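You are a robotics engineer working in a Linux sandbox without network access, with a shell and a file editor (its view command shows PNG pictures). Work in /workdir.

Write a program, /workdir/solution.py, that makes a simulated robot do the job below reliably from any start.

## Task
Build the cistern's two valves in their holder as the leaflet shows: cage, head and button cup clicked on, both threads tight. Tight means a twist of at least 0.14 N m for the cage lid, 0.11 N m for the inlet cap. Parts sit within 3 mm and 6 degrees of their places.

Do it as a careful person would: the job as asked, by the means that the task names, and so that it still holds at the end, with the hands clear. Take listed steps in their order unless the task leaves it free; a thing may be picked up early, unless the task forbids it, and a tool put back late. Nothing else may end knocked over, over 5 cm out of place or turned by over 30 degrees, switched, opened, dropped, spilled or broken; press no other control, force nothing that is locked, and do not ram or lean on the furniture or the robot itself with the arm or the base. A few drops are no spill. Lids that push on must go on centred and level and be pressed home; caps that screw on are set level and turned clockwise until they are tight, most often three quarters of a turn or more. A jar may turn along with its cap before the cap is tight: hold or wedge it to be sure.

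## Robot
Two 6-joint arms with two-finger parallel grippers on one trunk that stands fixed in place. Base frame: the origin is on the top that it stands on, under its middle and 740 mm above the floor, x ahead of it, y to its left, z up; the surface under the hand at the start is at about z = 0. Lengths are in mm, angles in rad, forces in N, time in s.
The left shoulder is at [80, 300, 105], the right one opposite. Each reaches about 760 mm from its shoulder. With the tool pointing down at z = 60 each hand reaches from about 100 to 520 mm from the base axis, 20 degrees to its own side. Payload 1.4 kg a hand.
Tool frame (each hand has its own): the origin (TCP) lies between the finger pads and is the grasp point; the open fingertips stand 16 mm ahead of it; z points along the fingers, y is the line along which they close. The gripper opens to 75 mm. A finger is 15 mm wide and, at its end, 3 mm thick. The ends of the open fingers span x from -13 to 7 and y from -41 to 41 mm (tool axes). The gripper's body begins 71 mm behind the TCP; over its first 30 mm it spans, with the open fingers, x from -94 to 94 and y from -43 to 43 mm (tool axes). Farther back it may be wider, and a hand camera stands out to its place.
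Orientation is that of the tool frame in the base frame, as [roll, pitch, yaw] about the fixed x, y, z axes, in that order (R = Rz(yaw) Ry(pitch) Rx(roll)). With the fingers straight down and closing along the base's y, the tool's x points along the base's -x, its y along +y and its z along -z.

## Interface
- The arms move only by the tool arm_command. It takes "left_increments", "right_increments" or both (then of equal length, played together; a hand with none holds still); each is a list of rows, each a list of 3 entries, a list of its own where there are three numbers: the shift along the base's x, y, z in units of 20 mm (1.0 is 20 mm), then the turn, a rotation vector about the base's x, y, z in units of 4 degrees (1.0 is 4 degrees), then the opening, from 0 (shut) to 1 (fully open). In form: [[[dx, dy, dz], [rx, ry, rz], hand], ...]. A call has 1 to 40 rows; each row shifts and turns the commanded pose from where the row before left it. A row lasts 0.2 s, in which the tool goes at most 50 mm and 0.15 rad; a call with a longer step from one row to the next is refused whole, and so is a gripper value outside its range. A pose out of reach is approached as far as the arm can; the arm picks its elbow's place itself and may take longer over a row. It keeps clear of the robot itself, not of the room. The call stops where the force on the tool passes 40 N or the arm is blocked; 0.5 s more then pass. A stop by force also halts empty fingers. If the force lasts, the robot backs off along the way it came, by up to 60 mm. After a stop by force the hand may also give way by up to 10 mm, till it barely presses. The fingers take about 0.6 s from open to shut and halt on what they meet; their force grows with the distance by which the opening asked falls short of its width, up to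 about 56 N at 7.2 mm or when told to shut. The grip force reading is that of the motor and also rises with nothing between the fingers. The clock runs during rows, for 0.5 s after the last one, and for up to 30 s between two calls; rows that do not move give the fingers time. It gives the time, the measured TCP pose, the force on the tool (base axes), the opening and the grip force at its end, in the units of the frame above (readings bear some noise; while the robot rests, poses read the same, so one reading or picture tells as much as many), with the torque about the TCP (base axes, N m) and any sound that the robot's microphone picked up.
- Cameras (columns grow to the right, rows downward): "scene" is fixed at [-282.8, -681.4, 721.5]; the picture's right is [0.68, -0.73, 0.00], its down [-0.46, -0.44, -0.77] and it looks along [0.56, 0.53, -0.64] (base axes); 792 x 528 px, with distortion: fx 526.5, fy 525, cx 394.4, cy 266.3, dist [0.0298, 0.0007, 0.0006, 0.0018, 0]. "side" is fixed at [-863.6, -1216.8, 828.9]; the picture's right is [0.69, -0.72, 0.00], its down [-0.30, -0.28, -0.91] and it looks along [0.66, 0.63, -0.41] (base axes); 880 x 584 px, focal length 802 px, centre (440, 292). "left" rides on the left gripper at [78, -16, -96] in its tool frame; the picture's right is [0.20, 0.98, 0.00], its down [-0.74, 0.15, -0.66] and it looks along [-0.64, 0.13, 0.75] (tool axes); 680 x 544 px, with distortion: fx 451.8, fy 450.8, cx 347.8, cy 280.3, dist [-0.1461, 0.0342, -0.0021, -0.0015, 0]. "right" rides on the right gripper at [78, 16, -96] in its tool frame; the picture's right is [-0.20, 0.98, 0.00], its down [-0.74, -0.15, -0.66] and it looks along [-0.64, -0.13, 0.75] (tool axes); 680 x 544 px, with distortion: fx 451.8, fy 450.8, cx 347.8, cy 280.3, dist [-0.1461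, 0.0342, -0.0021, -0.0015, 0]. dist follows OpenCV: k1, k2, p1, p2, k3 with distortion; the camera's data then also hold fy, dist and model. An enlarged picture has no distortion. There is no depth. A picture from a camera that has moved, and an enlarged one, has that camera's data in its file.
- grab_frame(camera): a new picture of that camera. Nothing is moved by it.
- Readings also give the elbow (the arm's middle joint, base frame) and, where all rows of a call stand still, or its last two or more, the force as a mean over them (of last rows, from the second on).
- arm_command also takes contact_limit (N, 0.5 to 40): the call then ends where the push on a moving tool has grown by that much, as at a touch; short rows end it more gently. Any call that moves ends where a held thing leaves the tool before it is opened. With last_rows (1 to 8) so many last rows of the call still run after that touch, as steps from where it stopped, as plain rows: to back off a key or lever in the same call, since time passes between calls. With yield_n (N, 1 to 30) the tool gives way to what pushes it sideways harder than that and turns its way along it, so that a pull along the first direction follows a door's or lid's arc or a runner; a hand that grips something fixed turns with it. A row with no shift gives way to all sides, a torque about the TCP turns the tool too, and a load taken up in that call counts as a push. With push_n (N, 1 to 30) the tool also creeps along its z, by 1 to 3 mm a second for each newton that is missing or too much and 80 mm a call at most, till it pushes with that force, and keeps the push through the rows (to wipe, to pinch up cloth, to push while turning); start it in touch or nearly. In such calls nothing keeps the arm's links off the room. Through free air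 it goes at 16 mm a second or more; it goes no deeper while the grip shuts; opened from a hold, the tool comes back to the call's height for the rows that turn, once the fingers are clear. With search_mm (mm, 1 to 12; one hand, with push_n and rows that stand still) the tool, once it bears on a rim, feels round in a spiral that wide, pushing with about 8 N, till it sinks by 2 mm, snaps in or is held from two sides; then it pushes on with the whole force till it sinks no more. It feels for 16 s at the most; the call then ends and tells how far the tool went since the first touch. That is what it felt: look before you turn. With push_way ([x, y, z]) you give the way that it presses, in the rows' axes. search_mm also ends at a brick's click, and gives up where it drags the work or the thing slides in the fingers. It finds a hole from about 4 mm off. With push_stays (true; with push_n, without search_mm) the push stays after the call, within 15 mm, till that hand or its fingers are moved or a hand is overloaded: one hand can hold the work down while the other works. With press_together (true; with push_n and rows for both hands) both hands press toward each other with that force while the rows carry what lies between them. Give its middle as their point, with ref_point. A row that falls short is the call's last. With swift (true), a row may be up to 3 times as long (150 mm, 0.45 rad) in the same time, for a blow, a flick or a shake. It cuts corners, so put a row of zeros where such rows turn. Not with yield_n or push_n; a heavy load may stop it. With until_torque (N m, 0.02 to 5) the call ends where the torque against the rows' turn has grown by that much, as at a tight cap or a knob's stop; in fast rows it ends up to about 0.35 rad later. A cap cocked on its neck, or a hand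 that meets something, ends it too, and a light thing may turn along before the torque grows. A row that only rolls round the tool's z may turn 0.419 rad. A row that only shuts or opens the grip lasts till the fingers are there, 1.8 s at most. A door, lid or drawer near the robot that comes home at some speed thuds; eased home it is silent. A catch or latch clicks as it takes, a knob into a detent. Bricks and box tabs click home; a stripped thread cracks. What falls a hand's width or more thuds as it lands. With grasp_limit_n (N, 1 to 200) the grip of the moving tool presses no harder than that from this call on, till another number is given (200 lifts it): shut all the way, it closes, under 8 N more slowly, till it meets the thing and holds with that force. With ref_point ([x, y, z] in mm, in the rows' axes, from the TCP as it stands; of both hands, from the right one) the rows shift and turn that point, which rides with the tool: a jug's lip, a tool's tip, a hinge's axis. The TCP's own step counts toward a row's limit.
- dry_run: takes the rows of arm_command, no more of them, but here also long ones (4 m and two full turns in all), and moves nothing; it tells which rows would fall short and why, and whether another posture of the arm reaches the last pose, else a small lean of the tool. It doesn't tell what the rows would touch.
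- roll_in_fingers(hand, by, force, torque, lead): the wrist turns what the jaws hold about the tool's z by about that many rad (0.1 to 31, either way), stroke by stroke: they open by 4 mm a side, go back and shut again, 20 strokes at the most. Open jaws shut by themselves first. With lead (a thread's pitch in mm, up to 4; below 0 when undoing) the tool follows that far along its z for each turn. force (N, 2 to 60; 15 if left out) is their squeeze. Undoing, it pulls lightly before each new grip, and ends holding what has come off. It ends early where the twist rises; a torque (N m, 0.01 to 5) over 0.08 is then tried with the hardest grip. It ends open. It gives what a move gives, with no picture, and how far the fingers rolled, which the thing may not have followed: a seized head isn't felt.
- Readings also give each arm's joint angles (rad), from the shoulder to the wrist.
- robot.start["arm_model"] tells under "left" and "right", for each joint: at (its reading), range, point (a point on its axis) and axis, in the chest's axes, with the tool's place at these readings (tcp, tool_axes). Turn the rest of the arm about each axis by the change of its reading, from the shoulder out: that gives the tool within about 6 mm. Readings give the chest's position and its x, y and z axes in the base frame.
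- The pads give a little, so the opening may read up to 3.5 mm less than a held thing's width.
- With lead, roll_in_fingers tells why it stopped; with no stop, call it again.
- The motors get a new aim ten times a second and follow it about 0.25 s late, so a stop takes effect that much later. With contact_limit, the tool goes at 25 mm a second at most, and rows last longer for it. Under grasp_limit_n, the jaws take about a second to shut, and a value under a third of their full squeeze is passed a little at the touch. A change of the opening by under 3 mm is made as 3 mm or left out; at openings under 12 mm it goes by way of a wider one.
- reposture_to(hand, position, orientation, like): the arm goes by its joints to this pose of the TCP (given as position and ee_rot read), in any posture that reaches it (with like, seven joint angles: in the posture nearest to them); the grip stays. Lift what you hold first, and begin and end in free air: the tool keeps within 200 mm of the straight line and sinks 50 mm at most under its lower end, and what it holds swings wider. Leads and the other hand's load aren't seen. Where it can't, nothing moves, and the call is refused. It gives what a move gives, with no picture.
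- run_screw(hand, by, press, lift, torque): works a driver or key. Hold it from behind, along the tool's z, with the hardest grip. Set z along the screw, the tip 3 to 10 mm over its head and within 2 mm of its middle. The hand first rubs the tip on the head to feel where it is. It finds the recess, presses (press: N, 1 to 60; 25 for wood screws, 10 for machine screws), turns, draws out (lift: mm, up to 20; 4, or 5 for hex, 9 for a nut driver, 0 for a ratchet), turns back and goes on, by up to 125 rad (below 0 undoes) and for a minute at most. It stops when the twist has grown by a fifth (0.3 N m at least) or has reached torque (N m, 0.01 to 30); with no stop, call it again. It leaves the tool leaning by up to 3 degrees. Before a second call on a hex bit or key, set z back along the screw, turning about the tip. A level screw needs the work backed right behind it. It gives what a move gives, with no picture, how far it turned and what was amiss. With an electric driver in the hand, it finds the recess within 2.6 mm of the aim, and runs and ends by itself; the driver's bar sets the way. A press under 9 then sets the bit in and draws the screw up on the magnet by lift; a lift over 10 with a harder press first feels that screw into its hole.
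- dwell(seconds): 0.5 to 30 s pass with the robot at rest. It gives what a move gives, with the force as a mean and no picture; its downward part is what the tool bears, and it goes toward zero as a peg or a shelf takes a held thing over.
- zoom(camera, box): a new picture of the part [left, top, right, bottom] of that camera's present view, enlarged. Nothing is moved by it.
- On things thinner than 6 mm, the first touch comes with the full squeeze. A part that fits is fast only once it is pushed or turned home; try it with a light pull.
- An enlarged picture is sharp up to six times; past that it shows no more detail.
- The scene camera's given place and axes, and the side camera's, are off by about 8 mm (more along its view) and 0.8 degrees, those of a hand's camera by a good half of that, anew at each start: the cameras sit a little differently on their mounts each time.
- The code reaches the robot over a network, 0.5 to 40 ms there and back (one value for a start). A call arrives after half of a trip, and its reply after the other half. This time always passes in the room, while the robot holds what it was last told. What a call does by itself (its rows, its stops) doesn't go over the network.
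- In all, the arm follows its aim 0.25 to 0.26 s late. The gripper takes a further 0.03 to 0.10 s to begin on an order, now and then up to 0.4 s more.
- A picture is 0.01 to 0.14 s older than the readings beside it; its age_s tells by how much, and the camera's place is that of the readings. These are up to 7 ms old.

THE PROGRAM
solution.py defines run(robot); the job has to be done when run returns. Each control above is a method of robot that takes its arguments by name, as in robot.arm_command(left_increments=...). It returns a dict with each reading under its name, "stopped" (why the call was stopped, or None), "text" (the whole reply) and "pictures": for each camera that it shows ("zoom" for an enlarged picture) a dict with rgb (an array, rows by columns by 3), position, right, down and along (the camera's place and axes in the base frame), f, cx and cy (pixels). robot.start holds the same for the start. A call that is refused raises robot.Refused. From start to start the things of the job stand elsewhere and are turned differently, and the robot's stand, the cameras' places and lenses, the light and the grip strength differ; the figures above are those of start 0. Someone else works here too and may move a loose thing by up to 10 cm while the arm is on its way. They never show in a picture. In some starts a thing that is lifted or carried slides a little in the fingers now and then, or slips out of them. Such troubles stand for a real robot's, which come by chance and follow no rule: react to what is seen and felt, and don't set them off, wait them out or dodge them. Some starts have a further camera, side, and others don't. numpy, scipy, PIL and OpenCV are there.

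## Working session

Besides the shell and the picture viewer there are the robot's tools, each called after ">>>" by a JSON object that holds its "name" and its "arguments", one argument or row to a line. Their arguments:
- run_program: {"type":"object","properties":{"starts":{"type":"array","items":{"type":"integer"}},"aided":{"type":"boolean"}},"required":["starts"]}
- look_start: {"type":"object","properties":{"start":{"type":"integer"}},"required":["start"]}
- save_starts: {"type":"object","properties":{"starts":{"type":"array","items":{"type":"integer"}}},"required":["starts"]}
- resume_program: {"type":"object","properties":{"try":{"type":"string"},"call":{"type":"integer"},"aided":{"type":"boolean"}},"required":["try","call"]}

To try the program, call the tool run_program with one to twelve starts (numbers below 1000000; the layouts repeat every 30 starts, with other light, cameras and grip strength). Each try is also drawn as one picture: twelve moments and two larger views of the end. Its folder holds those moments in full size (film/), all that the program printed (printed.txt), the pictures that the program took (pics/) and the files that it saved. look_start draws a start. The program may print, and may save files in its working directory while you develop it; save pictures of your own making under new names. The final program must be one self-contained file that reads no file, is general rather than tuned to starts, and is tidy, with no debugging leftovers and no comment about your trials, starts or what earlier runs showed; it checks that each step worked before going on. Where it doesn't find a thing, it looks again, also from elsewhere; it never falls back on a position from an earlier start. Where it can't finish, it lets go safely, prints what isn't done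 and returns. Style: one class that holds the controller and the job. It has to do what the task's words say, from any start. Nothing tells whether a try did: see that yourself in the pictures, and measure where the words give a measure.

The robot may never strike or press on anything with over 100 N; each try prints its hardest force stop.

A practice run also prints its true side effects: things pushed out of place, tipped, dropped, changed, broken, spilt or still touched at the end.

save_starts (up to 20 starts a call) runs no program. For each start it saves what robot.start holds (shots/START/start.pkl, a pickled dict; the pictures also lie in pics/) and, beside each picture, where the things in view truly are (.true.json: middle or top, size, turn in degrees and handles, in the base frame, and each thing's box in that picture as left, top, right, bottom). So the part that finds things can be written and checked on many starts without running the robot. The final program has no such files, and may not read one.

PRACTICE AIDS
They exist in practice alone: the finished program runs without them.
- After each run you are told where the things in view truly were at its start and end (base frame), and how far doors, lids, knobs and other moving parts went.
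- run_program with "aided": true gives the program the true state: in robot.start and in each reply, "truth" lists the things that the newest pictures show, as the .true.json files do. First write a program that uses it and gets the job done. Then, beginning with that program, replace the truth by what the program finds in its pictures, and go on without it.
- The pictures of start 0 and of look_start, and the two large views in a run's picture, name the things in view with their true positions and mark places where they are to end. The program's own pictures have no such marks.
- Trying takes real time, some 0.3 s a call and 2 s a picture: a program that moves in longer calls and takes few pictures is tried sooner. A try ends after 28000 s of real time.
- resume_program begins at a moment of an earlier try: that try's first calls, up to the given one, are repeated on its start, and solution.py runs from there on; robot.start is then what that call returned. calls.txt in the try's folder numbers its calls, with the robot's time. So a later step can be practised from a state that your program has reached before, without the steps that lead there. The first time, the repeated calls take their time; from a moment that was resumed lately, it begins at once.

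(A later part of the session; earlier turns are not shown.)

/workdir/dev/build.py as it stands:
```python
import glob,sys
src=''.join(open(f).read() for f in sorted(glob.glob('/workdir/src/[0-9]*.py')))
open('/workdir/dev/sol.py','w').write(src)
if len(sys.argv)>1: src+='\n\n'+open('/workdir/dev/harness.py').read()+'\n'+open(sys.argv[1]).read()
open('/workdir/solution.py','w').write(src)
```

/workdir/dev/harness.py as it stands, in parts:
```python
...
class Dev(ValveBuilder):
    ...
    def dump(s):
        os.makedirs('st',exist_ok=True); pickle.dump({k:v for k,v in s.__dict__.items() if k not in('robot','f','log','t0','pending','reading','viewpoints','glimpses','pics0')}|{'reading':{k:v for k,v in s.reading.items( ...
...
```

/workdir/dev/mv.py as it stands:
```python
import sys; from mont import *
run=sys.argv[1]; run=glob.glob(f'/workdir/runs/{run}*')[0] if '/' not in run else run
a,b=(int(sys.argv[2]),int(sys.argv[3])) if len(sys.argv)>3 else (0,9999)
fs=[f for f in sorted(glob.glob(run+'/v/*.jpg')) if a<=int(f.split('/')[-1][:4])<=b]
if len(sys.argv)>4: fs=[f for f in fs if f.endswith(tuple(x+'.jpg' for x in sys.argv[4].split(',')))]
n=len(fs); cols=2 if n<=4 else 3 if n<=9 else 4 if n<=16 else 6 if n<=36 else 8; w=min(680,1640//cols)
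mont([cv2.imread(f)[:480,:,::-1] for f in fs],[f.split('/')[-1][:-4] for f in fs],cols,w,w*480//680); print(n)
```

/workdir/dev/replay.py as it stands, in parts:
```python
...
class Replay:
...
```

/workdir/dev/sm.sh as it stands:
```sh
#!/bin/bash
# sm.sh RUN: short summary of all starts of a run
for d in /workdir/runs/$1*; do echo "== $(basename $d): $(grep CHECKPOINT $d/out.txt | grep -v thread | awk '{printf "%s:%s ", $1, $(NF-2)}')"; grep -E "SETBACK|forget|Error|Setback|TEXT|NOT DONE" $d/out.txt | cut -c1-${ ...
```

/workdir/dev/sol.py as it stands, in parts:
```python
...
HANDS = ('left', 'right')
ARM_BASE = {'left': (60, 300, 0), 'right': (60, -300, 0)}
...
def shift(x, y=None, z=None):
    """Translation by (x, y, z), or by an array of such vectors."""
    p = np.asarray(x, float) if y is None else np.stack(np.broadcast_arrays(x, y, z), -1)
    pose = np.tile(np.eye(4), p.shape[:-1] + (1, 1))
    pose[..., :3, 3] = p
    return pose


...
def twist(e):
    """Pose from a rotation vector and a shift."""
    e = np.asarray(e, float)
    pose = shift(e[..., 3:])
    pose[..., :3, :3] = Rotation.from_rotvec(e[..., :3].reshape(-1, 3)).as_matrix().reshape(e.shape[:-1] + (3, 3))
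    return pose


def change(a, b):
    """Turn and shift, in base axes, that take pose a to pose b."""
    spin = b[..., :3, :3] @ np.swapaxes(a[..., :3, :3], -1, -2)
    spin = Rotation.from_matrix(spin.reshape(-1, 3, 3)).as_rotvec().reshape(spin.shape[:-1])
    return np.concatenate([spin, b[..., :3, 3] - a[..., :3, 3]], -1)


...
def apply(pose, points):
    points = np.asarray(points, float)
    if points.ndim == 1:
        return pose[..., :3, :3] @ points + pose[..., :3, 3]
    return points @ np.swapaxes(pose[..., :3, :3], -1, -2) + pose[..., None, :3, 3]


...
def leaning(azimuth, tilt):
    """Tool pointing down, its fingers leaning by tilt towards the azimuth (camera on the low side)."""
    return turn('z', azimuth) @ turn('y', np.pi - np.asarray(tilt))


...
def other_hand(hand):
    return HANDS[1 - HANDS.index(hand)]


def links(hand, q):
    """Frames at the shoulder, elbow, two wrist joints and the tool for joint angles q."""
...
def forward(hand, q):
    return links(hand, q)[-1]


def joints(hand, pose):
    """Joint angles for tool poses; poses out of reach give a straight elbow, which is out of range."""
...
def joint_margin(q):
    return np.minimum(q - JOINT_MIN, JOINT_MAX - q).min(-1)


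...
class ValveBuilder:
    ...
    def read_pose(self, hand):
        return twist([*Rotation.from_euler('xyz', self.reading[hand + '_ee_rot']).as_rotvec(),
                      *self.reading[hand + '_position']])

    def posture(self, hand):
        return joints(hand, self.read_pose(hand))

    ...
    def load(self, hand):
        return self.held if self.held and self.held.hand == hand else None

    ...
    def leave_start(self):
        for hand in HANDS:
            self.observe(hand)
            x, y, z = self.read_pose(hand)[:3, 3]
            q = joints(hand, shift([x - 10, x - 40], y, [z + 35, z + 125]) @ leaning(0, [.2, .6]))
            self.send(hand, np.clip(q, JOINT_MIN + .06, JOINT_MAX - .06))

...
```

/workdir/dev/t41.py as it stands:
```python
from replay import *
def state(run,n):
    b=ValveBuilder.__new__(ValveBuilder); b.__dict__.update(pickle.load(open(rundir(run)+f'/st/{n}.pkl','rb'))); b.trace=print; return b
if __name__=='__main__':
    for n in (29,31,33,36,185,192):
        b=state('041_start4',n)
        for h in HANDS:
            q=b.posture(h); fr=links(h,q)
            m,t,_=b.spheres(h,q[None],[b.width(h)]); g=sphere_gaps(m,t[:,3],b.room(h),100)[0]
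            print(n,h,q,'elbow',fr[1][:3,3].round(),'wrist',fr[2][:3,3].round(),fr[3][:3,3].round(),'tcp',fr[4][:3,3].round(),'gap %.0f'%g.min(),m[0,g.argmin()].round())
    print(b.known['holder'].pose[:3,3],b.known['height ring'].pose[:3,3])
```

>>> {"name": "run_program", "arguments": {
  "starts": [0,4,5,7,2,3]
}}

```text
start 0: the program ran to its end; ended at 1019 s after 853 calls; force stops 0; side effects: none; picture: runs/046_start0/film.png
truly, at the start (base frame, mm): large gasket middle [198.0, -135.0, 6.0], turned -62.0 degrees; valve seat middle [247.0, 14.0, 77.0], turned 14.0 degrees; flush seal middle [334.0, 36.0, 8.0], turned -93.0 degrees; lift tube middle [415.0, 126.0, 43.0], turned 67.0 degrees; flush float middle [440.0, 231.0, 18.0], turned -125.0 degrees; full flush ring middle [247.0, 126.0, 11.0], turned -36.0 degrees; half flush stud middle [319.0, 87.0, 16.0], turned 14.0 degrees; inlet riser middle [446.0, -315.0, 16.0], turned 94.0 degrees; inlet float middle [281.0, -268.0, 24.0], turned -86.0 degrees; inlet diaphragm middle [326.0, -367.0, 14.0], turned 156.0 degrees; valve cage middle [550.0, 87.0, 60.0], turned -113.0 degrees; cage lid middle [147.0, 3.0, 14.0], turned -155.0 degrees; button cup middle [182.0, 286.0, 14.0], turned 56.0 degrees; inlet head middle [468.0, -180.0, 19.0], turned 122.0 degrees; inlet cap middle [181.0, -568.0, 15.0], turned 107.0 degrees; riser holder middle [420.0, -385.0, 13.0], turned -90.0 degrees
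truly, at the end (base frame, mm): large gasket middle [390.0, -105.0, 46.0], turned -33.0 degrees; valve seat middle [390.0, -105.0, 95.0], turned -1.0 degrees; flush seal middle [389.0, -106.0, 77.0], turned -124.0 degrees; lift tube middle [390.0, -105.0, 128.0], turned 33.0 degrees; flush float middle [389.0, -104.0, 107.0], turned -128.0 degrees; full flush ring middle [390.0, -106.0, 209.0], turned -100.0 degrees; half flush stud middle [390.0, -106.0, 214.0], turned -22.0 degrees; small gasket middle [390.0, -240.0, 45.0], turned 101.0 degrees; inlet riser middle [390.0, -240.0, 114.0], turned 177.0 degrees; height ring middle [390.0, -240.0, 112.0], turned 112.0 degrees; inlet float middle [389.0, -240.0, 143.0], turned -128.0 degrees; inlet diaphragm middle [390.0, -240.0, 232.0], turned 71.0 degrees; valve cage middle [390.0, -105.0, 119.0], turned -162.0 degrees; cage lid middle [390.0, -105.0, 181.0], turned 127.0 degrees; button cup middle [390.0, -105.0, 197.0], turned 7.0 degrees; inlet head middle [390.0, -240.0, 211.0], turned 69.0 degrees

start 4: the program ran to its end; ended at 1667 s after 1233 calls; force stops 0; side effects: none; picture: runs/046_start4/film.png
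truly, at the start (base frame, mm): large gasket middle [212.0, 576.0, 6.0], turned 11.0 degrees; valve seat middle [540.0, 519.0, 77.0], turned 18.0 degrees; flush seal middle [247.0, 148.0, 8.0], turned 154.0 degrees; lift tube middle [477.0, 267.0, 43.0], turned 103.0 degrees; flush float middle [103.0, 453.0, 18.0], turned -133.0 degrees; full flush ring middle [295.0, 689.0, 11.0], turned -129.0 degrees; half flush stud middle [58.0, 595.0, 16.0], turned 113.0 degrees; small gasket middle [200.0, 355.0, 5.0], turned -61.0 degrees; inlet riser middle [262.0, 289.0, 16.0], turned 27.0 degrees; height ring middle [168.0, 167.0, 7.0], turned 31.0 degrees; inlet float middle [386.0, -22.0, 24.0], turned 98.0 degrees; inlet diaphragm middle [178.0, 82.0, 14.0], turned -26.0 degrees; valve cage middle [355.0, 589.0, 28.0], turned 162.0 degrees; cage lid middle [577.0, 698.0, 14.0], turned -132.0 degrees; button cup middle [260.0, 441.0, 14.0], turned 35.0 degrees; inlet head middle [283.0, 50.0, 19.0], turned -54.0 degrees
truly, at the end (base frame, mm): large gasket middle [390.0, 346.0, 46.0], turned -17.0 degrees; valve seat middle [390.0, 345.0, 95.0], turned 0.0 degrees; flush seal middle [390.0, 345.0, 77.0], turned 168.0 degrees; lift tube middle [390.0, 345.0, 128.0], turned 128.0 degrees; flush float middle [390.0, 345.0, 107.0], turned -135.0 degrees; full flush ring middle [295.0, 689.0, 11.0], turned -129.0 degrees; half flush stud middle [58.0, 595.0, 16.0], turned 113.0 degrees; small gasket middle [390.0, 210.0, 45.0], turned -125.0 degrees; inlet riser middle [390.0, 210.0, 114.0], turned -93.0 degrees; height ring middle [390.0, 209.0, 112.0], turned 111.0 degrees; inlet float middle [390.0, 209.0, 143.0], turned 154.0 degrees; inlet diaphragm middle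 [390.0, 210.0, 232.0], turned 171.0 degrees; valve cage middle [390.0, 345.0, 119.0], turned -137.0 degrees; cage lid middle [577.0, 698.0, 14.0], turned -132.0 degrees; button cup middle [260.0, 441.0, 14.0], turned 35.0 degrees; inlet head middle [390.0, 210.0, 211.0], turned 40.0 degrees
Stopped: the inlet cap could not be built in. Not done: inlet cap, cage lid, button cup, full flush ring, half flush stud

start 5: the program ran to its end; ended at 493 s after 424 calls; force stops 0; side effects: none; picture: runs/046_start5/film.png
truly, at the start (base frame, mm): large gasket middle [127.0, 203.0, 6.0], turned 131.0 degrees; valve seat middle [458.0, 235.0, 77.0], turned 177.0 degrees; flush seal middle [246.0, 305.0, 8.0], turned -21.0 degrees; lift tube middle [420.0, 408.0, 43.0], turned 17.0 degrees; flush float middle [156.0, 390.0, 18.0], turned 114.0 degrees; full flush ring middle [331.0, 406.0, 11.0], turned 125.0 degrees; half flush stud middle [198.0, 130.0, 16.0], turned -129.0 degrees; small gasket middle [163.0, 58.0, 5.0], turned -1.0 degrees; inlet riser middle [416.0, -321.0, 16.0], turned 84.0 degrees; height ring middle [197.0, -249.0, 7.0], turned 97.0 degrees; inlet float middle [113.0, -115.0, 24.0], turned -32.0 degrees; inlet diaphragm middle [250.0, -45.0, 14.0], turned 94.0 degrees; valve cage middle [335.0, 541.0, 28.0], turned 0.0 degrees; cage lid middle [558.0, 491.0, 14.0], turned 162.0 degrees; button cup middle [590.0, 360.0, 14.0], turned 75.0 degrees; inlet head middle [326.0, -171.0, 19.0], turned -167.0 degrees
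truly, at the end (base frame, mm): large gasket middle [390.0, 146.0, 46.0], turned 62.0 degrees; valve seat middle [390.0, 145.0, 95.0], turned -180.0 degrees; flush seal middle [389.0, 146.0, 77.0], turned -70.0 degrees; lift tube middle [389.0, 145.0, 128.0], turned -20.0 degrees; flush float middle [388.0, 146.0, 107.0], turned -132.0 degrees; full flush ring middle [331.0, 406.0, 11.0], turned 125.0 degrees; half flush stud middle [198.0, 130.0, 16.0], turned -129.0 degrees; small gasket middle [389.0, 10.0, 45.0], turned -57.0 degrees; inlet riser middle [390.0, 10.0, 114.0], turned 92.0 degrees; height ring middle [389.0, 9.0, 112.0], turned 143.0 degrees; inlet float middle [389.0, 9.0, 143.0], turned 30.0 degrees; inlet diaphragm middle [250.0, -45.0, 14.0], turned 94.0 degrees; valve cage middle [335.0, 541.0, 28.0], turned 0.0 degrees; cage lid middle [558.0, 491.0, 14.0], turned 162.0 degrees; button cup middle [590.0, 360.0, 14.0], turned 75.0 degrees; inlet head middle [390.0, 10.0, 211.0], turned -60.0 degrees
Stopped: the valve cage could not be built in. Not done: valve cage, inlet diaphragm, inlet cap, cage lid, button cup, full flush ring, half flush stud

start 7: the program ran to its end; ended at 1062 s after 866 calls; force stops 0; side effects: none; picture: runs/046_start7/film.png
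truly, at the start (base frame, mm): large gasket middle [226.0, -100.0, 6.0], turned 43.0 degrees; valve seat middle [61.0, -86.0, 77.0], turned -2.0 degrees; flush seal middle [178.0, -276.0, 8.0], turned -164.0 degrees; lift tube middle [276.0, 52.0, 43.0], turned -175.0 degrees; flush float middle [170.0, -372.0, 18.0], turned 111.0 degrees; full flush ring middle [263.0, -302.0, 11.0], turned -80.0 degrees; half flush stud middle [158.0, -23.0, 16.0], turned 6.0 degrees; small gasket middle [257.0, -420.0, 5.0], turned 167.0 degrees; inlet riser middle [401.0, -594.0, 16.0], turned -112.0 degrees; height ring middle [515.0, -284.0, 7.0], turned -99.0 degrees; inlet float middle [155.0, -664.0, 24.0], turned 45.0 degrees; inlet diaphragm middle [340.0, -497.0, 14.0], turned -129.0 degrees; valve cage middle [380.0, 15.0, 28.0], turned 107.0 degrees; cage lid middle [551.0, -4.0, 14.0], turned -113.0 degrees; button cup middle [144.0, -191.0, 14.0], turned 143.0 degrees; inlet head middle [92.0, -482.0, 19.0], turned 96.0 degrees
truly, at the end (base frame, mm): large gasket middle [389.0, -255.0, 46.0], turned 43.0 degrees; valve seat middle [390.0, -255.0, 95.0], turned 89.0 degrees; flush seal middle [391.0, -255.0, 77.0], turned -142.0 degrees; lift tube middle [390.0, -256.0, 128.0], turned 118.0 degrees; flush float middle [389.0, -256.0, 107.0], turned -47.0 degrees; full flush ring middle [390.0, -255.0, 209.0], turned -131.0 degrees; half flush stud middle [390.0, -255.0, 214.0], turned -113.0 degrees; small gasket middle [391.0, -390.0, 45.0], turned 147.0 degrees; inlet riser middle [390.0, -390.0, 114.0], turned -3.0 degrees; height ring middle [390.0, -390.0, 112.0], turned -56.0 degrees; inlet float middle [390.0, -390.0, 143.0], turned 54.0 degrees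; inlet diaphragm middle [389.0, -390.0, 232.0], turned 144.0 degrees; valve cage middle [390.0, -255.0, 119.0], turned 153.0 degrees; cage lid middle [390.0, -255.0, 181.0], turned -90.0 degrees; button cup middle [390.0, -255.0, 197.0], turned -177.0 degrees; inlet head middle [390.0, -390.0, 211.0], turned 148.0 degrees

start 2: the program ran to its end; ended at 1196 s after 910 calls; force stops 0; side effects: none; picture: runs/046_start2/film.png
truly, at the start (base frame, mm): large gasket middle [473.0, -204.0, 6.0], turned 21.0 degrees; valve seat middle [297.0, -98.0, 77.0], turned 107.0 degrees; flush seal middle [265.0, -181.0, 8.0], turned -28.0 degrees; lift tube middle [293.0, -250.0, 43.0], turned 54.0 degrees; flush float middle [224.0, 10.0, 18.0], turned 22.0 degrees; full flush ring middle [339.0, -20.0, 11.0], turned -91.0 degrees; half flush stud middle [455.0, 156.0, 16.0], turned 121.0 degrees; small gasket middle [95.0, -104.0, 5.0], turned 24.0 degrees; inlet riser middle [230.0, -478.0, 16.0], turned 55.0 degrees; height ring middle [487.0, -284.0, 7.0], turned 32.0 degrees; inlet float middle [187.0, -298.0, 24.0], turned 152.0 degrees; inlet diaphragm middle [269.0, -586.0, 14.0], turned 3.0 degrees; valve cage middle [454.0, 17.0, 28.0], turned 173.0 degrees; cage lid middle [125.0, 57.0, 14.0], turned 142.0 degrees; button cup middle [143.0, -185.0, 14.0], turned 97.0 degrees; inlet head middle [70.0, -508.0, 19.0], turned 70.0 degrees
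truly, at the end (base frame, mm): large gasket middle [390.0, -255.0, 46.0], turned 5.0 degrees; valve seat middle [390.0, -255.0, 95.0], turned 88.0 degrees; flush seal middle [390.0, -255.0, 77.0], turned -39.0 degrees; lift tube middle [390.0, -255.0, 128.0], turned 93.0 degrees; flush float middle [390.0, -254.0, 107.0], turned -106.0 degrees; full flush ring middle [390.0, -255.0, 209.0], turned -83.0 degrees; half flush stud middle [390.0, -255.0, 214.0], turned 67.0 degrees; small gasket middle [390.0, -390.0, 45.0], turned 173.0 degrees; inlet riser middle [390.0, -390.0, 114.0], turned 87.0 degrees; height ring middle [390.0, -389.0, 112.0], turned -14.0 degrees; inlet float middle [390.0, -389.0, 143.0], turned 30.0 degrees; inlet diaphragm middle [390.0, -390.0, 232.0], turned -56.0 degrees; valve cage middle [390.0, -255.0, 119.0], turned 123.0 degrees; cage lid middle [390.0, -255.0, 181.0], turned 58.0 degrees; button cup middle [390.0, -255.0, 197.0], turned 179.0 degrees; inlet head middle [390.0, -390.0, 211.0], turned 55.0 degrees

start 3: the program ran to its end; ended at 1809 s after 1275 calls; force stops 0; side effects: none; picture: runs/046_start3/film.png
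truly, at the start (base frame, mm): large gasket middle [295.0, -40.0, 6.0], turned 132.0 degrees; valve seat middle [543.0, 148.0, 77.0], turned 83.0 degrees; flush seal middle [168.0, -253.0, 8.0], turned -92.0 degrees; lift tube middle [239.0, -250.0, 43.0], turned -3.0 degrees; flush float middle [86.0, -6.0, 18.0], turned 170.0 degrees; full flush ring middle [105.0, -88.0, 11.0], turned 76.0 degrees; half flush stud middle [269.0, 259.0, 16.0], turned -83.0 degrees; small gasket middle [230.0, -184.0, 5.0], turned 126.0 degrees; inlet riser middle [268.0, -463.0, 16.0], turned 145.0 degrees; height ring middle [204.0, -25.0, 7.0], turned 171.0 degrees; inlet float middle [180.0, -566.0, 24.0], turned 122.0 degrees; inlet diaphragm middle [388.0, -539.0, 14.0], turned 10.0 degrees; valve cage middle [368.0, 229.0, 28.0], turned -173.0 degrees; cage lid middle [385.0, 121.0, 14.0], turned -143.0 degrees; button cup middle [285.0, 104.0, 14.0], turned -107.0 degrees; inlet head middle [150.0, -450.0, 19.0], turned -175.0 degrees
truly, at the end (base frame, mm): large gasket middle [390.0, -155.0, 46.0], turned 122.0 degrees; valve seat middle [390.0, -155.0, 95.0], turned 0.0 degrees; flush seal middle [390.0, -155.0, 77.0], turned -74.0 degrees; lift tube middle [391.0, -155.0, 128.0], turned 21.0 degrees; flush float middle [390.0, -155.0, 107.0], turned 46.0 degrees; half flush stud middle [269.0, 259.0, 16.0], turned -83.0 degrees; small gasket middle [390.0, -290.0, 45.0], turned 131.0 degrees; inlet riser middle [390.0, -290.0, 114.0], turned -93.0 degrees; height ring middle [390.0, -290.0, 112.0], turned 30.0 degrees; inlet float middle [390.0, -291.0, 143.0], turned 145.0 degrees; inlet diaphragm middle [389.0, -290.0, 232.0], turned 118.0 degrees; valve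 cage middle [390.0, -155.0, 119.0], turned 160.0 degrees; cage lid middle [385.0, 121.0, 14.0], turned -143.0 degrees; button cup middle [285.0, 104.0, 14.0], turned -107.0 degrees; inlet head middle [390.0, -290.0, 211.0], turned 83.0 degrees; inlet cap middle [389.0, -290.0, 234.0], turned -74.0 degrees
Stopped: the inlet cap could not be built in. Not done: inlet cap, cage lid, button cup, full flush ring, half flush stud
```

```bash
cd /workdir; dev/sm.sh 046
```

```text
== 046_start0: 18:survey 52:gasket 121:gasket 192:riser 231:seat 263:ring 318:seal 352:tube 386:float 428:float 468:head 522:cage 551:diaphragm 651:cap 747:lid 791:cup 821:ring 851:stud 
61 TEXT stopped in row 4 (right hand): the held thing left the tool; the commanded pose is now the measured one
62 SETBACK small gasket stopped in row 4 (right hand): the held thing left the tool; the commanded pose is now the measured one
83 SETBACK small gasket it is nowhere to be seen
462 TEXT heard: snap
516 TEXT heard: snap
747 SETBACK button cup there is no free place to look from
785 TEXT heard: snap
== 046_start2: 27:survey 57:gasket 81:gasket 124:riser 238:seat 273:ring 321:seal 361:tube 418:float 461:float 494:head 543:cage 570:diaphragm 670:cap 780:lid 845:cup 877:ring 908:stud 
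27 forget lift tube
488 TEXT heard: snap
537 TEXT heard: snap
786 TEXT left hand out of reach, approached as far as the arm can: row 3 (row 3: the arm would meet the robot's body; short by 7.0 mm and 0.0 rad)
787 SETBACK button cup the arm cannot get there
839 TEXT heard: snap
== 046_start3: 21:survey 48:gasket 77:gasket 150:riser 193:seat 230:ring 303:seal 343:tube 378:float 416:float 450:head 504:cage 534:diaphragm 
14 forget inlet riser
52 forget inlet diaphragm
82 forget inlet riser
82 SETBACK inlet riser it is no longer where it was
150 SETBACK valve seat there is no free path
308 forget lift tube
308 SETBACK lift tube it does not look as expected
444 TEXT heard: snap
455 forget valve cage
455 SETBACK valve cage it does not look as expected
498 TEXT heard: snap
710 SETBACK inlet cap it is not fast
== 046_start4: 28:survey 57:gasket 83:gasket 144:riser 186:seat 215:ring 263:seal 296:tube 332:float 370:float 403:head 444:cage 479:diaphragm 
85 forget inlet riser
85 SETBACK inlet riser it does not look as expected
335 TEXT left hand out of reach, approached as far as the arm can: row 4 (row 4: the arm would meet the robot's body; short by 6.0 mm and 0.0 rad)
335 SETBACK flush float it found no way there; nothing moved
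339 TEXT left hand out of reach, approached as far as the arm can: row 4 (row 4: the arm would meet the robot's body; short by 10.0 mm and 0.0 rad)
340 SETBACK flush float the arm cannot get there
397 TEXT heard: snap
438 TEXT heard: snap
657 SETBACK inlet cap it is not fast
801 SETBACK inlet cap it is not fast
946 SETBACK inlet cap it is not fast
1094 SETBACK inlet cap it is not fast
== 046_start5: 20:survey 55:gasket 82:gasket 132:riser 185:seat 223:ring 272:seal 308:tube 338:float 380:float 421:head 
26 TEXT right hand out of reach, approached as far as the arm can: row 4 (row 4: the arm would meet the robot's body; short by 5.0 mm and 0.0 rad)
27 SETBACK large gasket the arm cannot get there
31 TEXT right hand out of reach, approached as far as the arm can: row 5 (row 5: the arm would meet the robot's body; short by 4.0 mm and 0.0 rad)
32 SETBACK large gasket the arm cannot get there
341 TEXT left hand out of reach, approached as far as the arm can: row 5 (row 5: the arm would meet the robot's body; short by 11.0 mm and 0.0 rad)
341 SETBACK flush float it found no way there; nothing moved
415 TEXT heard: snap
421 SETBACK valve cage no hand can take it
421 SETBACK valve cage no hand can take it
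421 SETBACK valve cage no hand can take it
421 SETBACK valve cage no hand can take it
421 SETBACK valve cage no hand can take it
== 046_start7: 30:survey 62:gasket 86:gasket 168:riser 230:seat 260:ring 329:seal 363:tube 398:float 436:float 474:head 516:cage 545:diaphragm 647:cap 767:lid 804:cup 830:ring 864:stud 
102 TEXT stopped in row 6 (right hand): the held thing left the tool; the commanded pose is now the measured one
103 SETBACK inlet riser stopped in row 6 (right hand): the held thing left the tool; the commanded pose is now the measured one
468 TEXT heard: snap
510 TEXT heard: snap
748 SETBACK cage lid it is not right down
798 TEXT heard: snap
```

```bash
cd /workdir; cp solution.py sol_046.py; cp -r src src_bak_046; for s in 0 2 7 3 4; do echo "== $s"; grep -E "plan (inlet cap|cage lid)" runs/046_start$s/out.txt | head -2; grep twists runs/046_start$s/out.txt | head -2 | python -c "
import sys
for l in sys.stdin:
    n,_,r=l.split(' ',2); print(n,' '.join('%d'%round(100*x) for x in eval(r)[:125]))"; done; sed -n '/thread cage lid/,/CHECKPOINT cage lid/p' runs/046_start7/out.txt | cut -c1-130
```

```text
== 0
551 plan inlet cap cost 2.0 right h8 t45 open 69 rest None
651 plan cage lid cost 1.4 right h8 t45 open 75 rest None
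644 -5 9 5 2 1 8 4 7 5 -5 3 6 10 -6 4 6 1 6 11 9 13 0 3 7 1 10 9 12 8 5 4 10 9 -4 5 14 23 22 22 21 22
740 4 8 10 6 4 4 7 8 14 10 6 -2 9 6 4 9 10 6 9 2 6 10 6 6 9 9 8 8 4 11 11 11 18 33 55
== 2
570 plan inlet cap cost 2.2 right h8 t45 open 69 rest None
670 plan cage lid cost 1.5 right h8 t45 open 75 rest None
663 5 8 5 10 6 6 11 9 4 5 6 8 7 5 8 3 9 11 5 8 3 7 8 5 7 5 8 7 6 5 4 25 24 25 19 22
773 6 10 8 4 6 8 6 7 6 4 6 7 6 5 8 9 8 9 6 8 8 9 5 9 7 5 7 4 0 6 7 6 17 27 48
== 7
545 plan inlet cap cost 2.5 right h8 t45 open 69 rest None
647 plan cage lid cost 1.6 right h8 t45 open 75 rest None
640 5 10 10 11 8 10 7 4 8 12 5 8 11 9 7 8 8 10 7 6 5 6 5 2 13 13 8 10 8 7 8 12 23 30 25 23 28
741 10 7 5 4 8 9 7 10 7 9 11 1 9 7 11 7 11 9 10 9 12 7 6 11 9 9 9 6 11 9 8 11 22 30 28 51
== 3
534 plan inlet cap cost 2.1 right h8 t45 open 69 rest None
710 plan inlet cap cost 1.7 right h8 t45 open 69 rest None
703 9 8 5 9 8 10 9 4 3 2 9 8 6 7 8 11 5 10 4 6 7 8 0 7 8 7 7 5 5 5 11 19 16 18 15 21 21 16 25 18 21 23 21 22 16 14 24 22 18 19 19 16 23 24 20 29 17 19 18 19 22 12 17 18 23 23 21 23 25 21 23 22 16 19 22 17 20 21 20 21 20 18 23 22 20 20 19 19 17
848 9 8 5 9 8 10 9 4 3 2 9 8 6 7 8 11 5 10 4 6 7 8 0 7 8 7 7 5 5 5 11 19 16 18 15 21 21 16 25 18 21 23 21 22 16 14 24 22 18 19 19 16 23 24 20 29 17 19 18 19 22 12 17 18 23 23 21 23 25 21 23 22 16 19 22 17 20 21 20 21 20 18 23 22 20 20 19 19 17 23 19 22 24 18 23 18 26 17 24 17 20 23 16 17 20 16 21 23 21 11 20 17 23 19 20 23 21 24 16 20 24 22 22 22 21
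== 4
479 plan inlet cap cost 2.2 left h8 t45 open 69 rest None
657 plan inlet cap cost 1.5 left h8 t55 open 69 rest None
650 6 10 7 6 6 3 6 6 7 6 7 9 8 11 8 5 9 5 4 10 7 4 0 9 7 7 9 5 4 8 8 7 19 21 23 21 19 21 16 27 23 23 13 20 22 21 20 20 20 21 23 16 25 21 20 20 23 22 24 22 17 24 13 24 26 12 21 22 17 18 19 21 20 22 19 20 20 23 22 20 20 23 21 19 20 20 24 25 22 16 23 22 22
794 6 10 7 6 6 3 6 6 7 6 7 9 8 11 8 5 9 5 4 10 7 4 0 9 7 7 9 5 4 8 8 7 19 21 23 21 19 21 16 27 23 23 13 20 22 21 20 20 20 21 23 16 25 21 20 20 23 22 24 22 17 24 13 24 26 12 21 22 17 18 19 21 20 22 19 20 20 23 22 20 20 23 21 19 20 20 24 25 22 16 23 22 22 18 20 22 20 18 19 21 24 23 17 24 20 16 24 20 25 21 14 24 20 23 25 13 24 22 21 25 17 26 27 16 20
674 CHECKPOINT thread cage lid t816 c83
741 twists [0.1, 0.07, 0.05, 0.04, 0.08, 0.09, 0.07, 0.1, 0.07, 0.09, 0.11, 0.01, 0.09, 0.07, 0.11, 0.07, 0.11, 0.09, 0.1, 0.09, 0
744  held r 0.70 lz 0.80 dg 0.4d 2.2 off 0.1d 0.1 -0.3 0.5
748 check 0.79 0.69
748   off deg[ 0.  -0.2 -0. ] mm[ 3.5 -1.7 -1.5]
748 SETBACK cage lid it is not right down
748 plan cage lid cost 1.9 right h8 t55 open 75 rest None
755 gripped 54.60 56.00 15.20
755 CHECKPOINT thread cage lid t934 c87
760 twists [0.1, 0.07, 0.05, 0.04, 0.08, 0.09, 0.07, 0.1, 0.07, 0.09, 0.11, 0.01, 0.09, 0.07, 0.11, 0.07, 0.11, 0.09, 0.1, 0.09, 0
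763  held r 0.92 lz 0.83 dg 0.7d 0.9 off 0.6d 0.1 -0.1 0.2
767 check 0.82 0.67
767   off deg[ 0. -0.  0.] mm[ 0.9 -0.4 -0.1]
767 CHECKPOINT cage lid t946 c89
```

```bash
cd /workdir; for s in 0 2 7 3 4 5; do echo "== $s"; grep -B2 -A1 "heard: snap" runs/046_start$s/out.txt | grep -E "press|lower" | cut -c1-60 | tr '\n' '|' | cut -c1-420; echo; done; grep -o "known.*" runs/046_start5/out.txt | grep -o "cage[^;]*"
```

```text
== 0
460   press 11.94 1.63 [-3.3 -0.7  9.4]|461   press 15.94 0.19 [ 0.7  0.1 14.7]|462   press 19.94 -4.42 [ 0.6  0.3 17. ]|514   press 16.50 -4.86 [-0.2 -0.6 16.6]|515   press 20.50 -9.87 [-0.6  1.1 19.5]|516   press 24.50 -13.49 [ 0.4  3.9 25.3]|783   press 8.50 -1.08 [-1.1  0.   7.4]|784   press 12.50 -2.70 [ 1.5  2.5 13.5]|785   press 16.50 -4.44 [ 1.4  1.3 17. ]|

== 2
486   press 12.91 1.03 [-0.7 -0.2 12.2]|487   press 16.91 -3.29 [ 0.7  0.4 15.3]|488   press 20.91 -10.90 [ 3.1 -0.3 18.9]|535   press 8.50 -3.69 [-0.1 -1.6  7.4]|536   press 12.50 -4.68 [-0.3 -0.9 12.4]|537   press 16.50 -6.48 [-0.1 -0.2 15.9]|837   press 8.50 0.18 [0.9 0.5 8.8]|838   press 12.50 -1.41 [-2.1  0.4 14.5]|839   press 16.50 -3.99 [-0.8  0.8 15.8]|

== 7
466   press 13.76 2.92 [-0.3  0.8 14. ]|467   press 17.76 -1.45 [ 0.4  0.5 17.2]|468   press 21.76 -9.13 [-1.3 -0.6 18.2]|508   press 8.50 1.72 [1.9 0.7 6.2]|509   press 12.50 0.88 [ 0.6 -0.5 10.7]|510   press 16.50 -0.24 [-0.4 -0.4 13.5]|796   press 12.50 1.01 [ 0.2  0.  11.9]|797   press 16.50 0.26 [-1.8  0.  13. ]|798   press 20.50 -1.96 [-1.8 -0.7 17.7]|

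== 3
442   press 9.72 2.87 [-0.7  0.5  8.1]|443   press 13.72 0.88 [ 0.3 -0.3 13.6]|444   press 17.72 -5.28 [ 1.9  0.5 16.3]|496   press 8.50 -1.70 [0.7 0.5 6.7]|497   press 12.50 -3.21 [-0.5  0.6 12.9]|498   press 16.50 -5.32 [ 1.6  1.5 16.7]|

== 4
395   press 13.86 2.26 [-1.3  1.3 13.8]|396   press 17.86 -1.84 [ 0.7  1.3 15.7]|397   press 21.86 -8.63 [ 2.3  0.8 20.1]|436   press 12.50 -1.36 [-1.1  0.5 10.9]|437   press 16.50 -2.38 [-0.1  1.2 15.5]|438   press 20.50 -6.50 [-0.9 -0.3 19.1]|

== 5
413   press 14.37 0.47 [-0.6  0.4 14. ]|414   press 18.37 -1.57 [-0.5 -0.4 16.8]|415   press 22.37 -8.58 [ 0.3  1.  19.2]|

cage 3 0.67 [ 528 -105   28]
```

```bash
cd /workdir/dev; export OMP_NUM_THREADS=1; sed -n '/plan valve seat/,/CHECKPOINT valve seat/p' ../runs/046_start2/out.txt | grep -v " lower" | cut -c1-110 | head -24; cat > t47.py <<'EOF'
from t41 import *
import re
for d in sorted(glob.glob('/workdir/runs/04[3-9]_*')+glob.glob('/workdir/runs/05*')):
    if not os.path.exists(d+'/log.pkl'): continue
    log=pickle.load(open(d+'/log.pkl','rb'))
    for l in log:
        if "robot's body" in l['r']['text'] and l['control']=='arm_command':
            h='left' if 'left_increments' in l['args'] else 'right'; o=other_hand(h)
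            q=np.array(l['r'][h+'_joint angles'])[[0,1,3,4,5,6]]; qo=np.array(l['r'][o+'_joint angles'])[[0,1,3,4,5,6]]
            P=lambda hh:twist([*Rotation.from_euler('xyz',l['r'][hh+'_ee_rot']).as_rotvec(),*l['r'][hh+'_position']])
            q=joints(h,P(h)); qo=joints(o,P(o)); f=links(h,q); g=links(o,qo)
            print(d[-10:],l['n'],h[0],l['where'][-4:-1],'q',q,'aim',l['aim'][h],'elb',f[1][:3,3].round(),'wr',f[3][:3,3].round(),'tcp',f[4][:3,3].round(),'| other tcp',g[4][:3,3].round())
EOF
python t47.py | cut -c1-330; python - <<'EOF'
from t41 import *
R=Replay('046_start5')
for l in R.shots[:14]:
    b=state('046_start5',l['n']-1); c=b.known.get('valve cage')
    if c: print(l['n'],apply(c.pose,(0,0,60)),c.hits,c.quality,b.leaflet and b.leaflet.place[:2,3])
EOF
python mv.py 046_start5 0 20
```

```text
124 plan valve seat cost 0.5 right h96 t35 open 34 rest None
133 gripped 9.00 10.20 36.40
135  held r 0.81 dg 0.2d 0.7 
138  held r 0.76 lz 0.72 dg 4.3d 0.6 off 0.2d -6.3 -1.3 56.3
146  held r 0.83 lz 0.68 dg 0.3d 0.1 off 0.3d -1.1 1.0 36.0
150  held r 0.82 lz 0.70 dg 1.2d 0.1 off 0.2d -0.3 -0.5 36.1
155  held r 0.80 lz 0.72 dg 1.4d 0.3 off 0.1d -0.8 0.6 24.8
163  held r 0.82 lz 0.73 dg 3.9d 0.2 off 0.3d -0.1 -1.0 25.6
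166  held r 0.80 lz 0.74 dg 6.8d 0.6 off 0.3d -0.6 -0.9 26.1
206  held r 0.80 lz 0.73 dg 7.5d 1.6 off 0.5d -2.2 0.5 56.9
209  held r 0.80 lz 0.73 dg 6.1d 0.8 off 0.4d 0.9 0.1 55.3
214  held r 0.83 lz 0.76 dg 5.6d 0.1 off 0.2d -0.7 0.2 36.3
221  held r 0.81 lz 0.79 dg 0.3d 0.2 off 0.2d 0.1 0.4 36.1
224  held r 0.81 lz 0.81 dg 0.3d 0.6 off 0.1d -0.5 -0.4 25.5
231   press 4.50 0.74 [-0.6 -0.4  2.1]
232   press 8.50 -0.85 [1.5 0.9 8.6]
234 down 0.64 0.00
238 check 0.84 0.76
238   off deg[0.1 0.2 0. ] mm[0.6 0.4 0.7]
238 CHECKPOINT valve seat t300 c33
045_start5 24 r ['build_in', 'pick', 'glide'] q [ 1.39  0.56  1.53  0.55 -0.38 -0.58] aim [ 1.4   0.59  1.52  0.53 -0.38 -0.58] elb [  89. -142.  328.] wr [140. 131. 194.] tcp [110. 184.  33.] | other tcp [293. 382. 166.]
046_start2 786 l ['build_in', 'pick', 'glide'] q [-1.48  0.59  1.29  0.83 -0.24 -0.75] aim [-1.46  0.65  1.3   0.76 -0.23 -0.73] elb [ 75. 135. 325.] wr [ 101. -147.  242.] tcp [ 115. -188.   75.] | other tcp [ 304. -591.  204.]
046_start4 335 l ['build_in', 'pick', 'glide'] q [ 1.76 -0.55  2.64  1.05  0.76  1.55] aim [ 1.75 -0.53  2.69  0.97  0.76  1.55] elb [ 82. 184. 330.] wr [ 37. 422. 187.] tcp [118. 437.  36.] | other tcp [329. -48. 281.]
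046_start4 339 l ['build_in', 'pick', 'glide'] q [ 0.8  -0.57  2.57  1.05 -0.61 -1.15] aim [ 0.8  -0.55  2.66  0.93 -0.61 -1.16] elb [-24. 213. 328.] wr [152. 395. 206.] tcp [105. 437.  46.] | other tcp [329. -48. 281.]
046_start5 26 r ['build_in', 'pick', 'glide'] q [ 1.39  0.57  1.54  0.54 -0.38 -0.59] aim [ 1.39  0.59  1.52  0.53 -0.38 -0.58] elb [  89. -140.  327.] wr [140. 132. 189.] tcp [109. 184.  28.] | other tcp [266. 349. 165.]
046_start5 31 r ['build_in', 'pick', 'glide'] q [1.57 0.57 1.58 0.54 0.66 0.91] aim [1.57 0.59 1.57 0.53 0.66 0.9 ] elb [  60. -137.  327.] wr [ 59. 133. 177.] tcp [134. 175.  28.] | other tcp [265. 349. 165.]
046_start5 341 l ['build_in', 'pick', 'glide'] q [ 1.51  0.06  2.36  1.1   0.29 -0.51] aim [ 1.47  0.03  2.41  1.06  0.32 -0.56] elb [ 62. 336. 368.] wr [ 73. 516. 155.] tcp [136. 419.  27.] | other tcp [ 347. -101.  263.]
8 [ 532.72 -116.52   27.59] 1 0.6482023266004893 None
10 [ 532.74 -116.52   27.59] 1 0.6482023266004893 None
12 [ 532.74 -116.52   27.59] 1 0.6482023266004893 [152. -48.]
14 [ 527.35 -107.25   27.62] 1 0.6482023266004893 [152. -48.]
16 [ 527.13 -108.19   27.61] 1 0.6482023266004893 [152. -48.]
18 [ 528.44 -103.63   27.48] 2 0.6482023266004893 [152. -48.]
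20 [ 527.82 -105.3    27.67] 3 0.673886437358466 [152. -48.]
23 [ 527.94 -105.05   27.64] 3 0.673886437358466 [152. -48.]
25 [ 538.27 -103.36   24.77] 4 0.673886437358466 [152. -48.]
30 [ 539.88 -105.3    24.83] 4 0.673886437358466 [152. -48.]
35 [ 539.33 -104.42   24.96] 4 0.673886437358466 [152. -48.]
10
```

View /workdir/pics/m1.png

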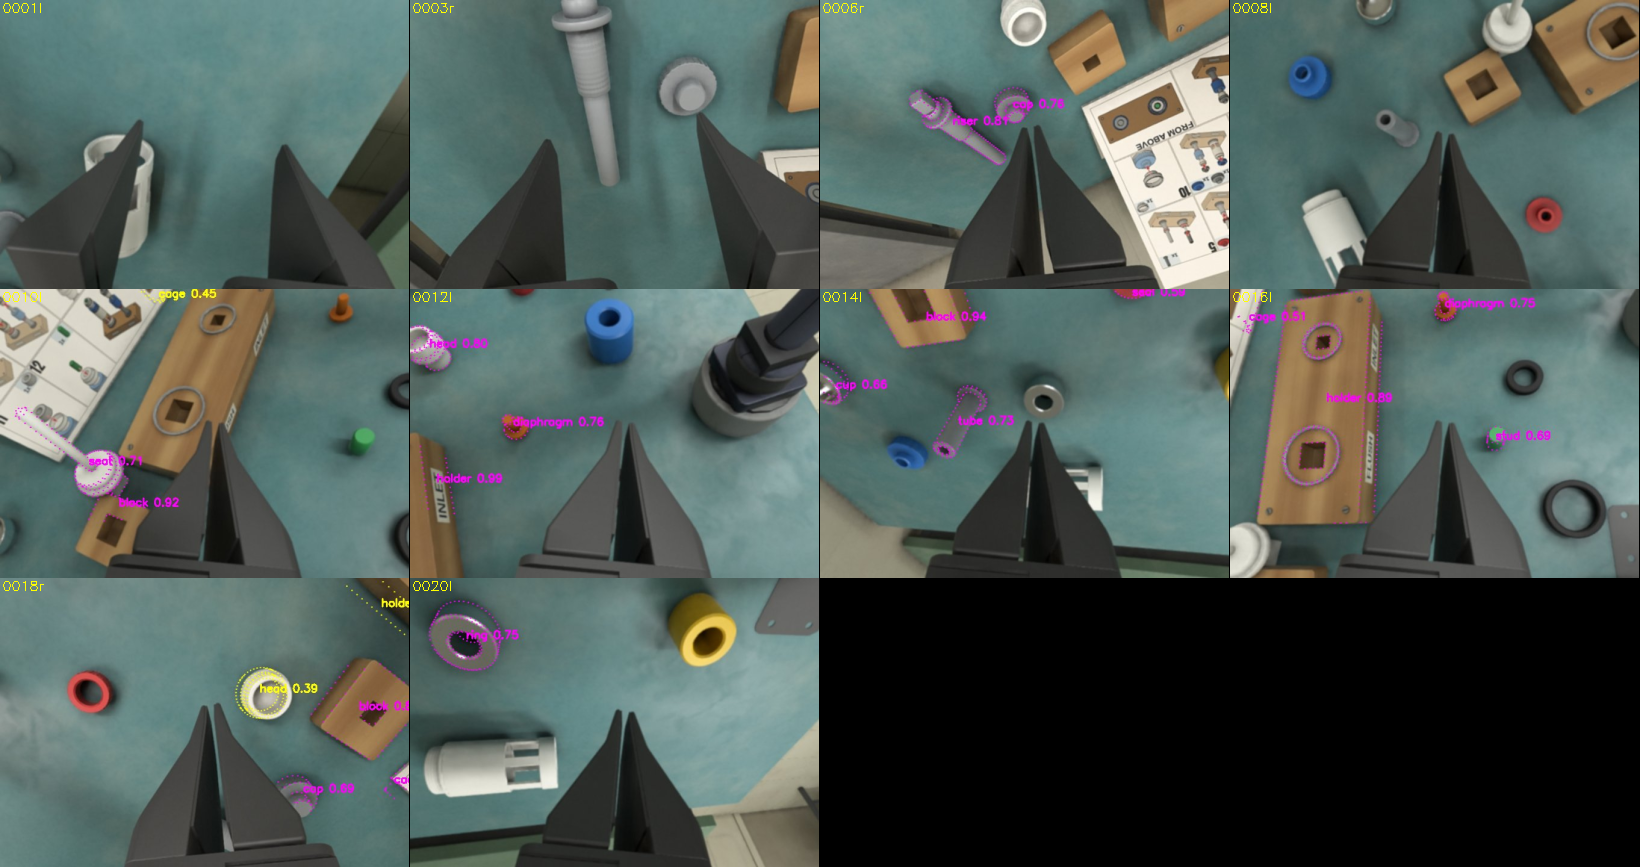

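```bash
cd /workdir/dev; export OMP_NUM_THREADS=1; cat > e_body.py <<'EOF'
def run(robot):
    import re
    b=Dev(robot); rng=np.random.default_rng(int(abs(b.reading['left_position'][0])*10)); out=[]
    b.leave_start()
    hand='left'; start=b.read_pose(hand); n=0
    while n<260:
        base=ARM_BASE[HANDS[n%2]]; a=rng.uniform(-1.9,1.9); z=rng.uniform(12,60); o=rng.choice([25,50,75])
        R=leaning(rng.uniform(0,7),rng.uniform(-.3,1.1))
        T=shift(np.array(base)+np.c_[np.cos(a)*np.linspace(230,80,31),np.sin(a)*np.linspace(230,80,31),np.full(31,z)])@R
        q=joints(hand,T); ok=np.cumprod(joint_margin(q)>.04).astype(bool)
        if ok.sum()<20: continue
        T=T[ok]; q=q[ok]
        P=np.r_[forward(hand,np.linspace(b.posture(hand),joints(hand,shift(0,0,30)@T[0]) if joint_margin(joints(hand,shift(0,0,30)@T[0]))>0 else q[0],8)),T]
        rows=[[(s[3:]/20).tolist(),(np.degrees(s[:3])/4).tolist(),float(o/75)] for s in change(P[:-1],P[1:])]
        try: r=robot.dry_run(left_increments=rows)
        except robot.Refused as e: print(e); continue
        out.append((T,o,r['text'])); n+=1
    pickle.dump((out,{h:b.posture(h) for h in HANDS}),open('body.pkl','wb'))
EOF
python build.py e_body.py
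```

```text
(no output)
```

>>> {"name": "run_program", "arguments": {
  "starts": [0]
}}

```text
start 0: the program ran to its end; ended at 14 s after 264 calls; force stops 0; side effects: none; picture: runs/047_start0/film.png
truly, at the start (base frame, mm): large gasket middle [198.0, -135.0, 6.0], turned -62.0 degrees; valve seat middle [247.0, 14.0, 77.0], turned 14.0 degrees; flush seal middle [334.0, 36.0, 8.0], turned -93.0 degrees; lift tube middle [415.0, 126.0, 43.0], turned 67.0 degrees; flush float middle [440.0, 231.0, 18.0], turned -125.0 degrees; full flush ring middle [247.0, 126.0, 11.0], turned -36.0 degrees; half flush stud middle [319.0, 87.0, 16.0], turned 14.0 degrees; inlet riser middle [446.0, -315.0, 16.0], turned 94.0 degrees; inlet float middle [281.0, -268.0, 24.0], turned -86.0 degrees; inlet diaphragm middle [326.0, -367.0, 14.0], turned 156.0 degrees; valve cage middle [550.0, 87.0, 60.0], turned -113.0 degrees; cage lid middle [147.0, 3.0, 14.0], turned -155.0 degrees; button cup middle [182.0, 286.0, 14.0], turned 56.0 degrees; inlet head middle [468.0, -180.0, 19.0], turned 122.0 degrees; inlet cap middle [181.0, -568.0, 15.0], turned 107.0 degrees; riser holder middle [420.0, -385.0, 13.0], turned -90.0 degrees
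truly, at the end (base frame, mm): large gasket middle [198.0, -135.0, 6.0], turned -62.0 degrees; valve seat middle [247.0, 14.0, 77.0], turned 14.0 degrees; flush seal middle [334.0, 36.0, 8.0], turned -93.0 degrees; lift tube middle [415.0, 126.0, 43.0], turned 67.0 degrees; flush float middle [440.0, 231.0, 18.0], turned -125.0 degrees; full flush ring middle [247.0, 126.0, 11.0], turned -36.0 degrees; half flush stud middle [319.0, 87.0, 16.0], turned 14.0 degrees; small gasket middle [467.0, -45.0, 5.0], turned 133.0 degrees; inlet riser middle [446.0, -315.0, 16.0], turned 94.0 degrees; height ring middle [278.0, -131.0, 7.0], turned 122.0 degrees; inlet float middle [281.0, -268.0, 24.0], turned -86.0 degrees; inlet diaphragm middle [326.0, -367.0, 14.0], turned 156.0 degrees; valve cage middle [550.0, 87.0, 60.0], turned -113.0 degrees; cage lid middle [147.0, 3.0, 14.0], turned -155.0 degrees; button cup middle [182.0, 286.0, 14.0], turned 56.0 degrees; inlet head middle [468.0, -180.0, 19.0], turned 122.0 degrees
```

```bash
cd /workdir; python - <<'EOF'
import pickle
out,_=pickle.load(open('runs/047_start0/body.pkl','rb'))
for T,o,t in out[:5]: print(len(T),o,t[:420],'\n')
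EOF
```

```text
27 75 left hand would fall short: row 28, 29, 30, 31, 32, 33, 34 (row 28: the arm would meet the robot's body; short by 7.0 mm and 0.0 rad; no clear posture reaches the last pose from here) 

21 25 left hand would fall short: row 7, 8, 9, 10, 11, 12, 13, 14, 15, 16, 17, 18, 19, 20, 21, 22, 23, 24, 25, 26, 27, 28 (row 7: the arm would meet the robot's body; short by 13.0 mm and 0.017 rad; no clear posture reaches the last pose from here) 

31 75 left hand would fall short: row 32, 33, 34, 35, 36, 37, 38 (row 32: the arm would meet the robot's body; short by 8.0 mm and 0.0 rad; no clear posture reaches the last pose from here) 

31 25 left hand would fall short: row 27, 28, 29, 30, 31, 32, 33, 34, 35, 36, 37, 38 (row 27: the arm would meet the robot's body; short by 6.0 mm and 0.0 rad; no clear posture reaches the last pose from here) 

31 75 left hand would fall short: row 28, 29, 30, 31, 32, 33, 34, 35, 36, 37, 38 (row 28: the arm would meet the robot's body; short by 4.0 mm and 0.0 rad; no clear posture reaches the last pose from here) 
```

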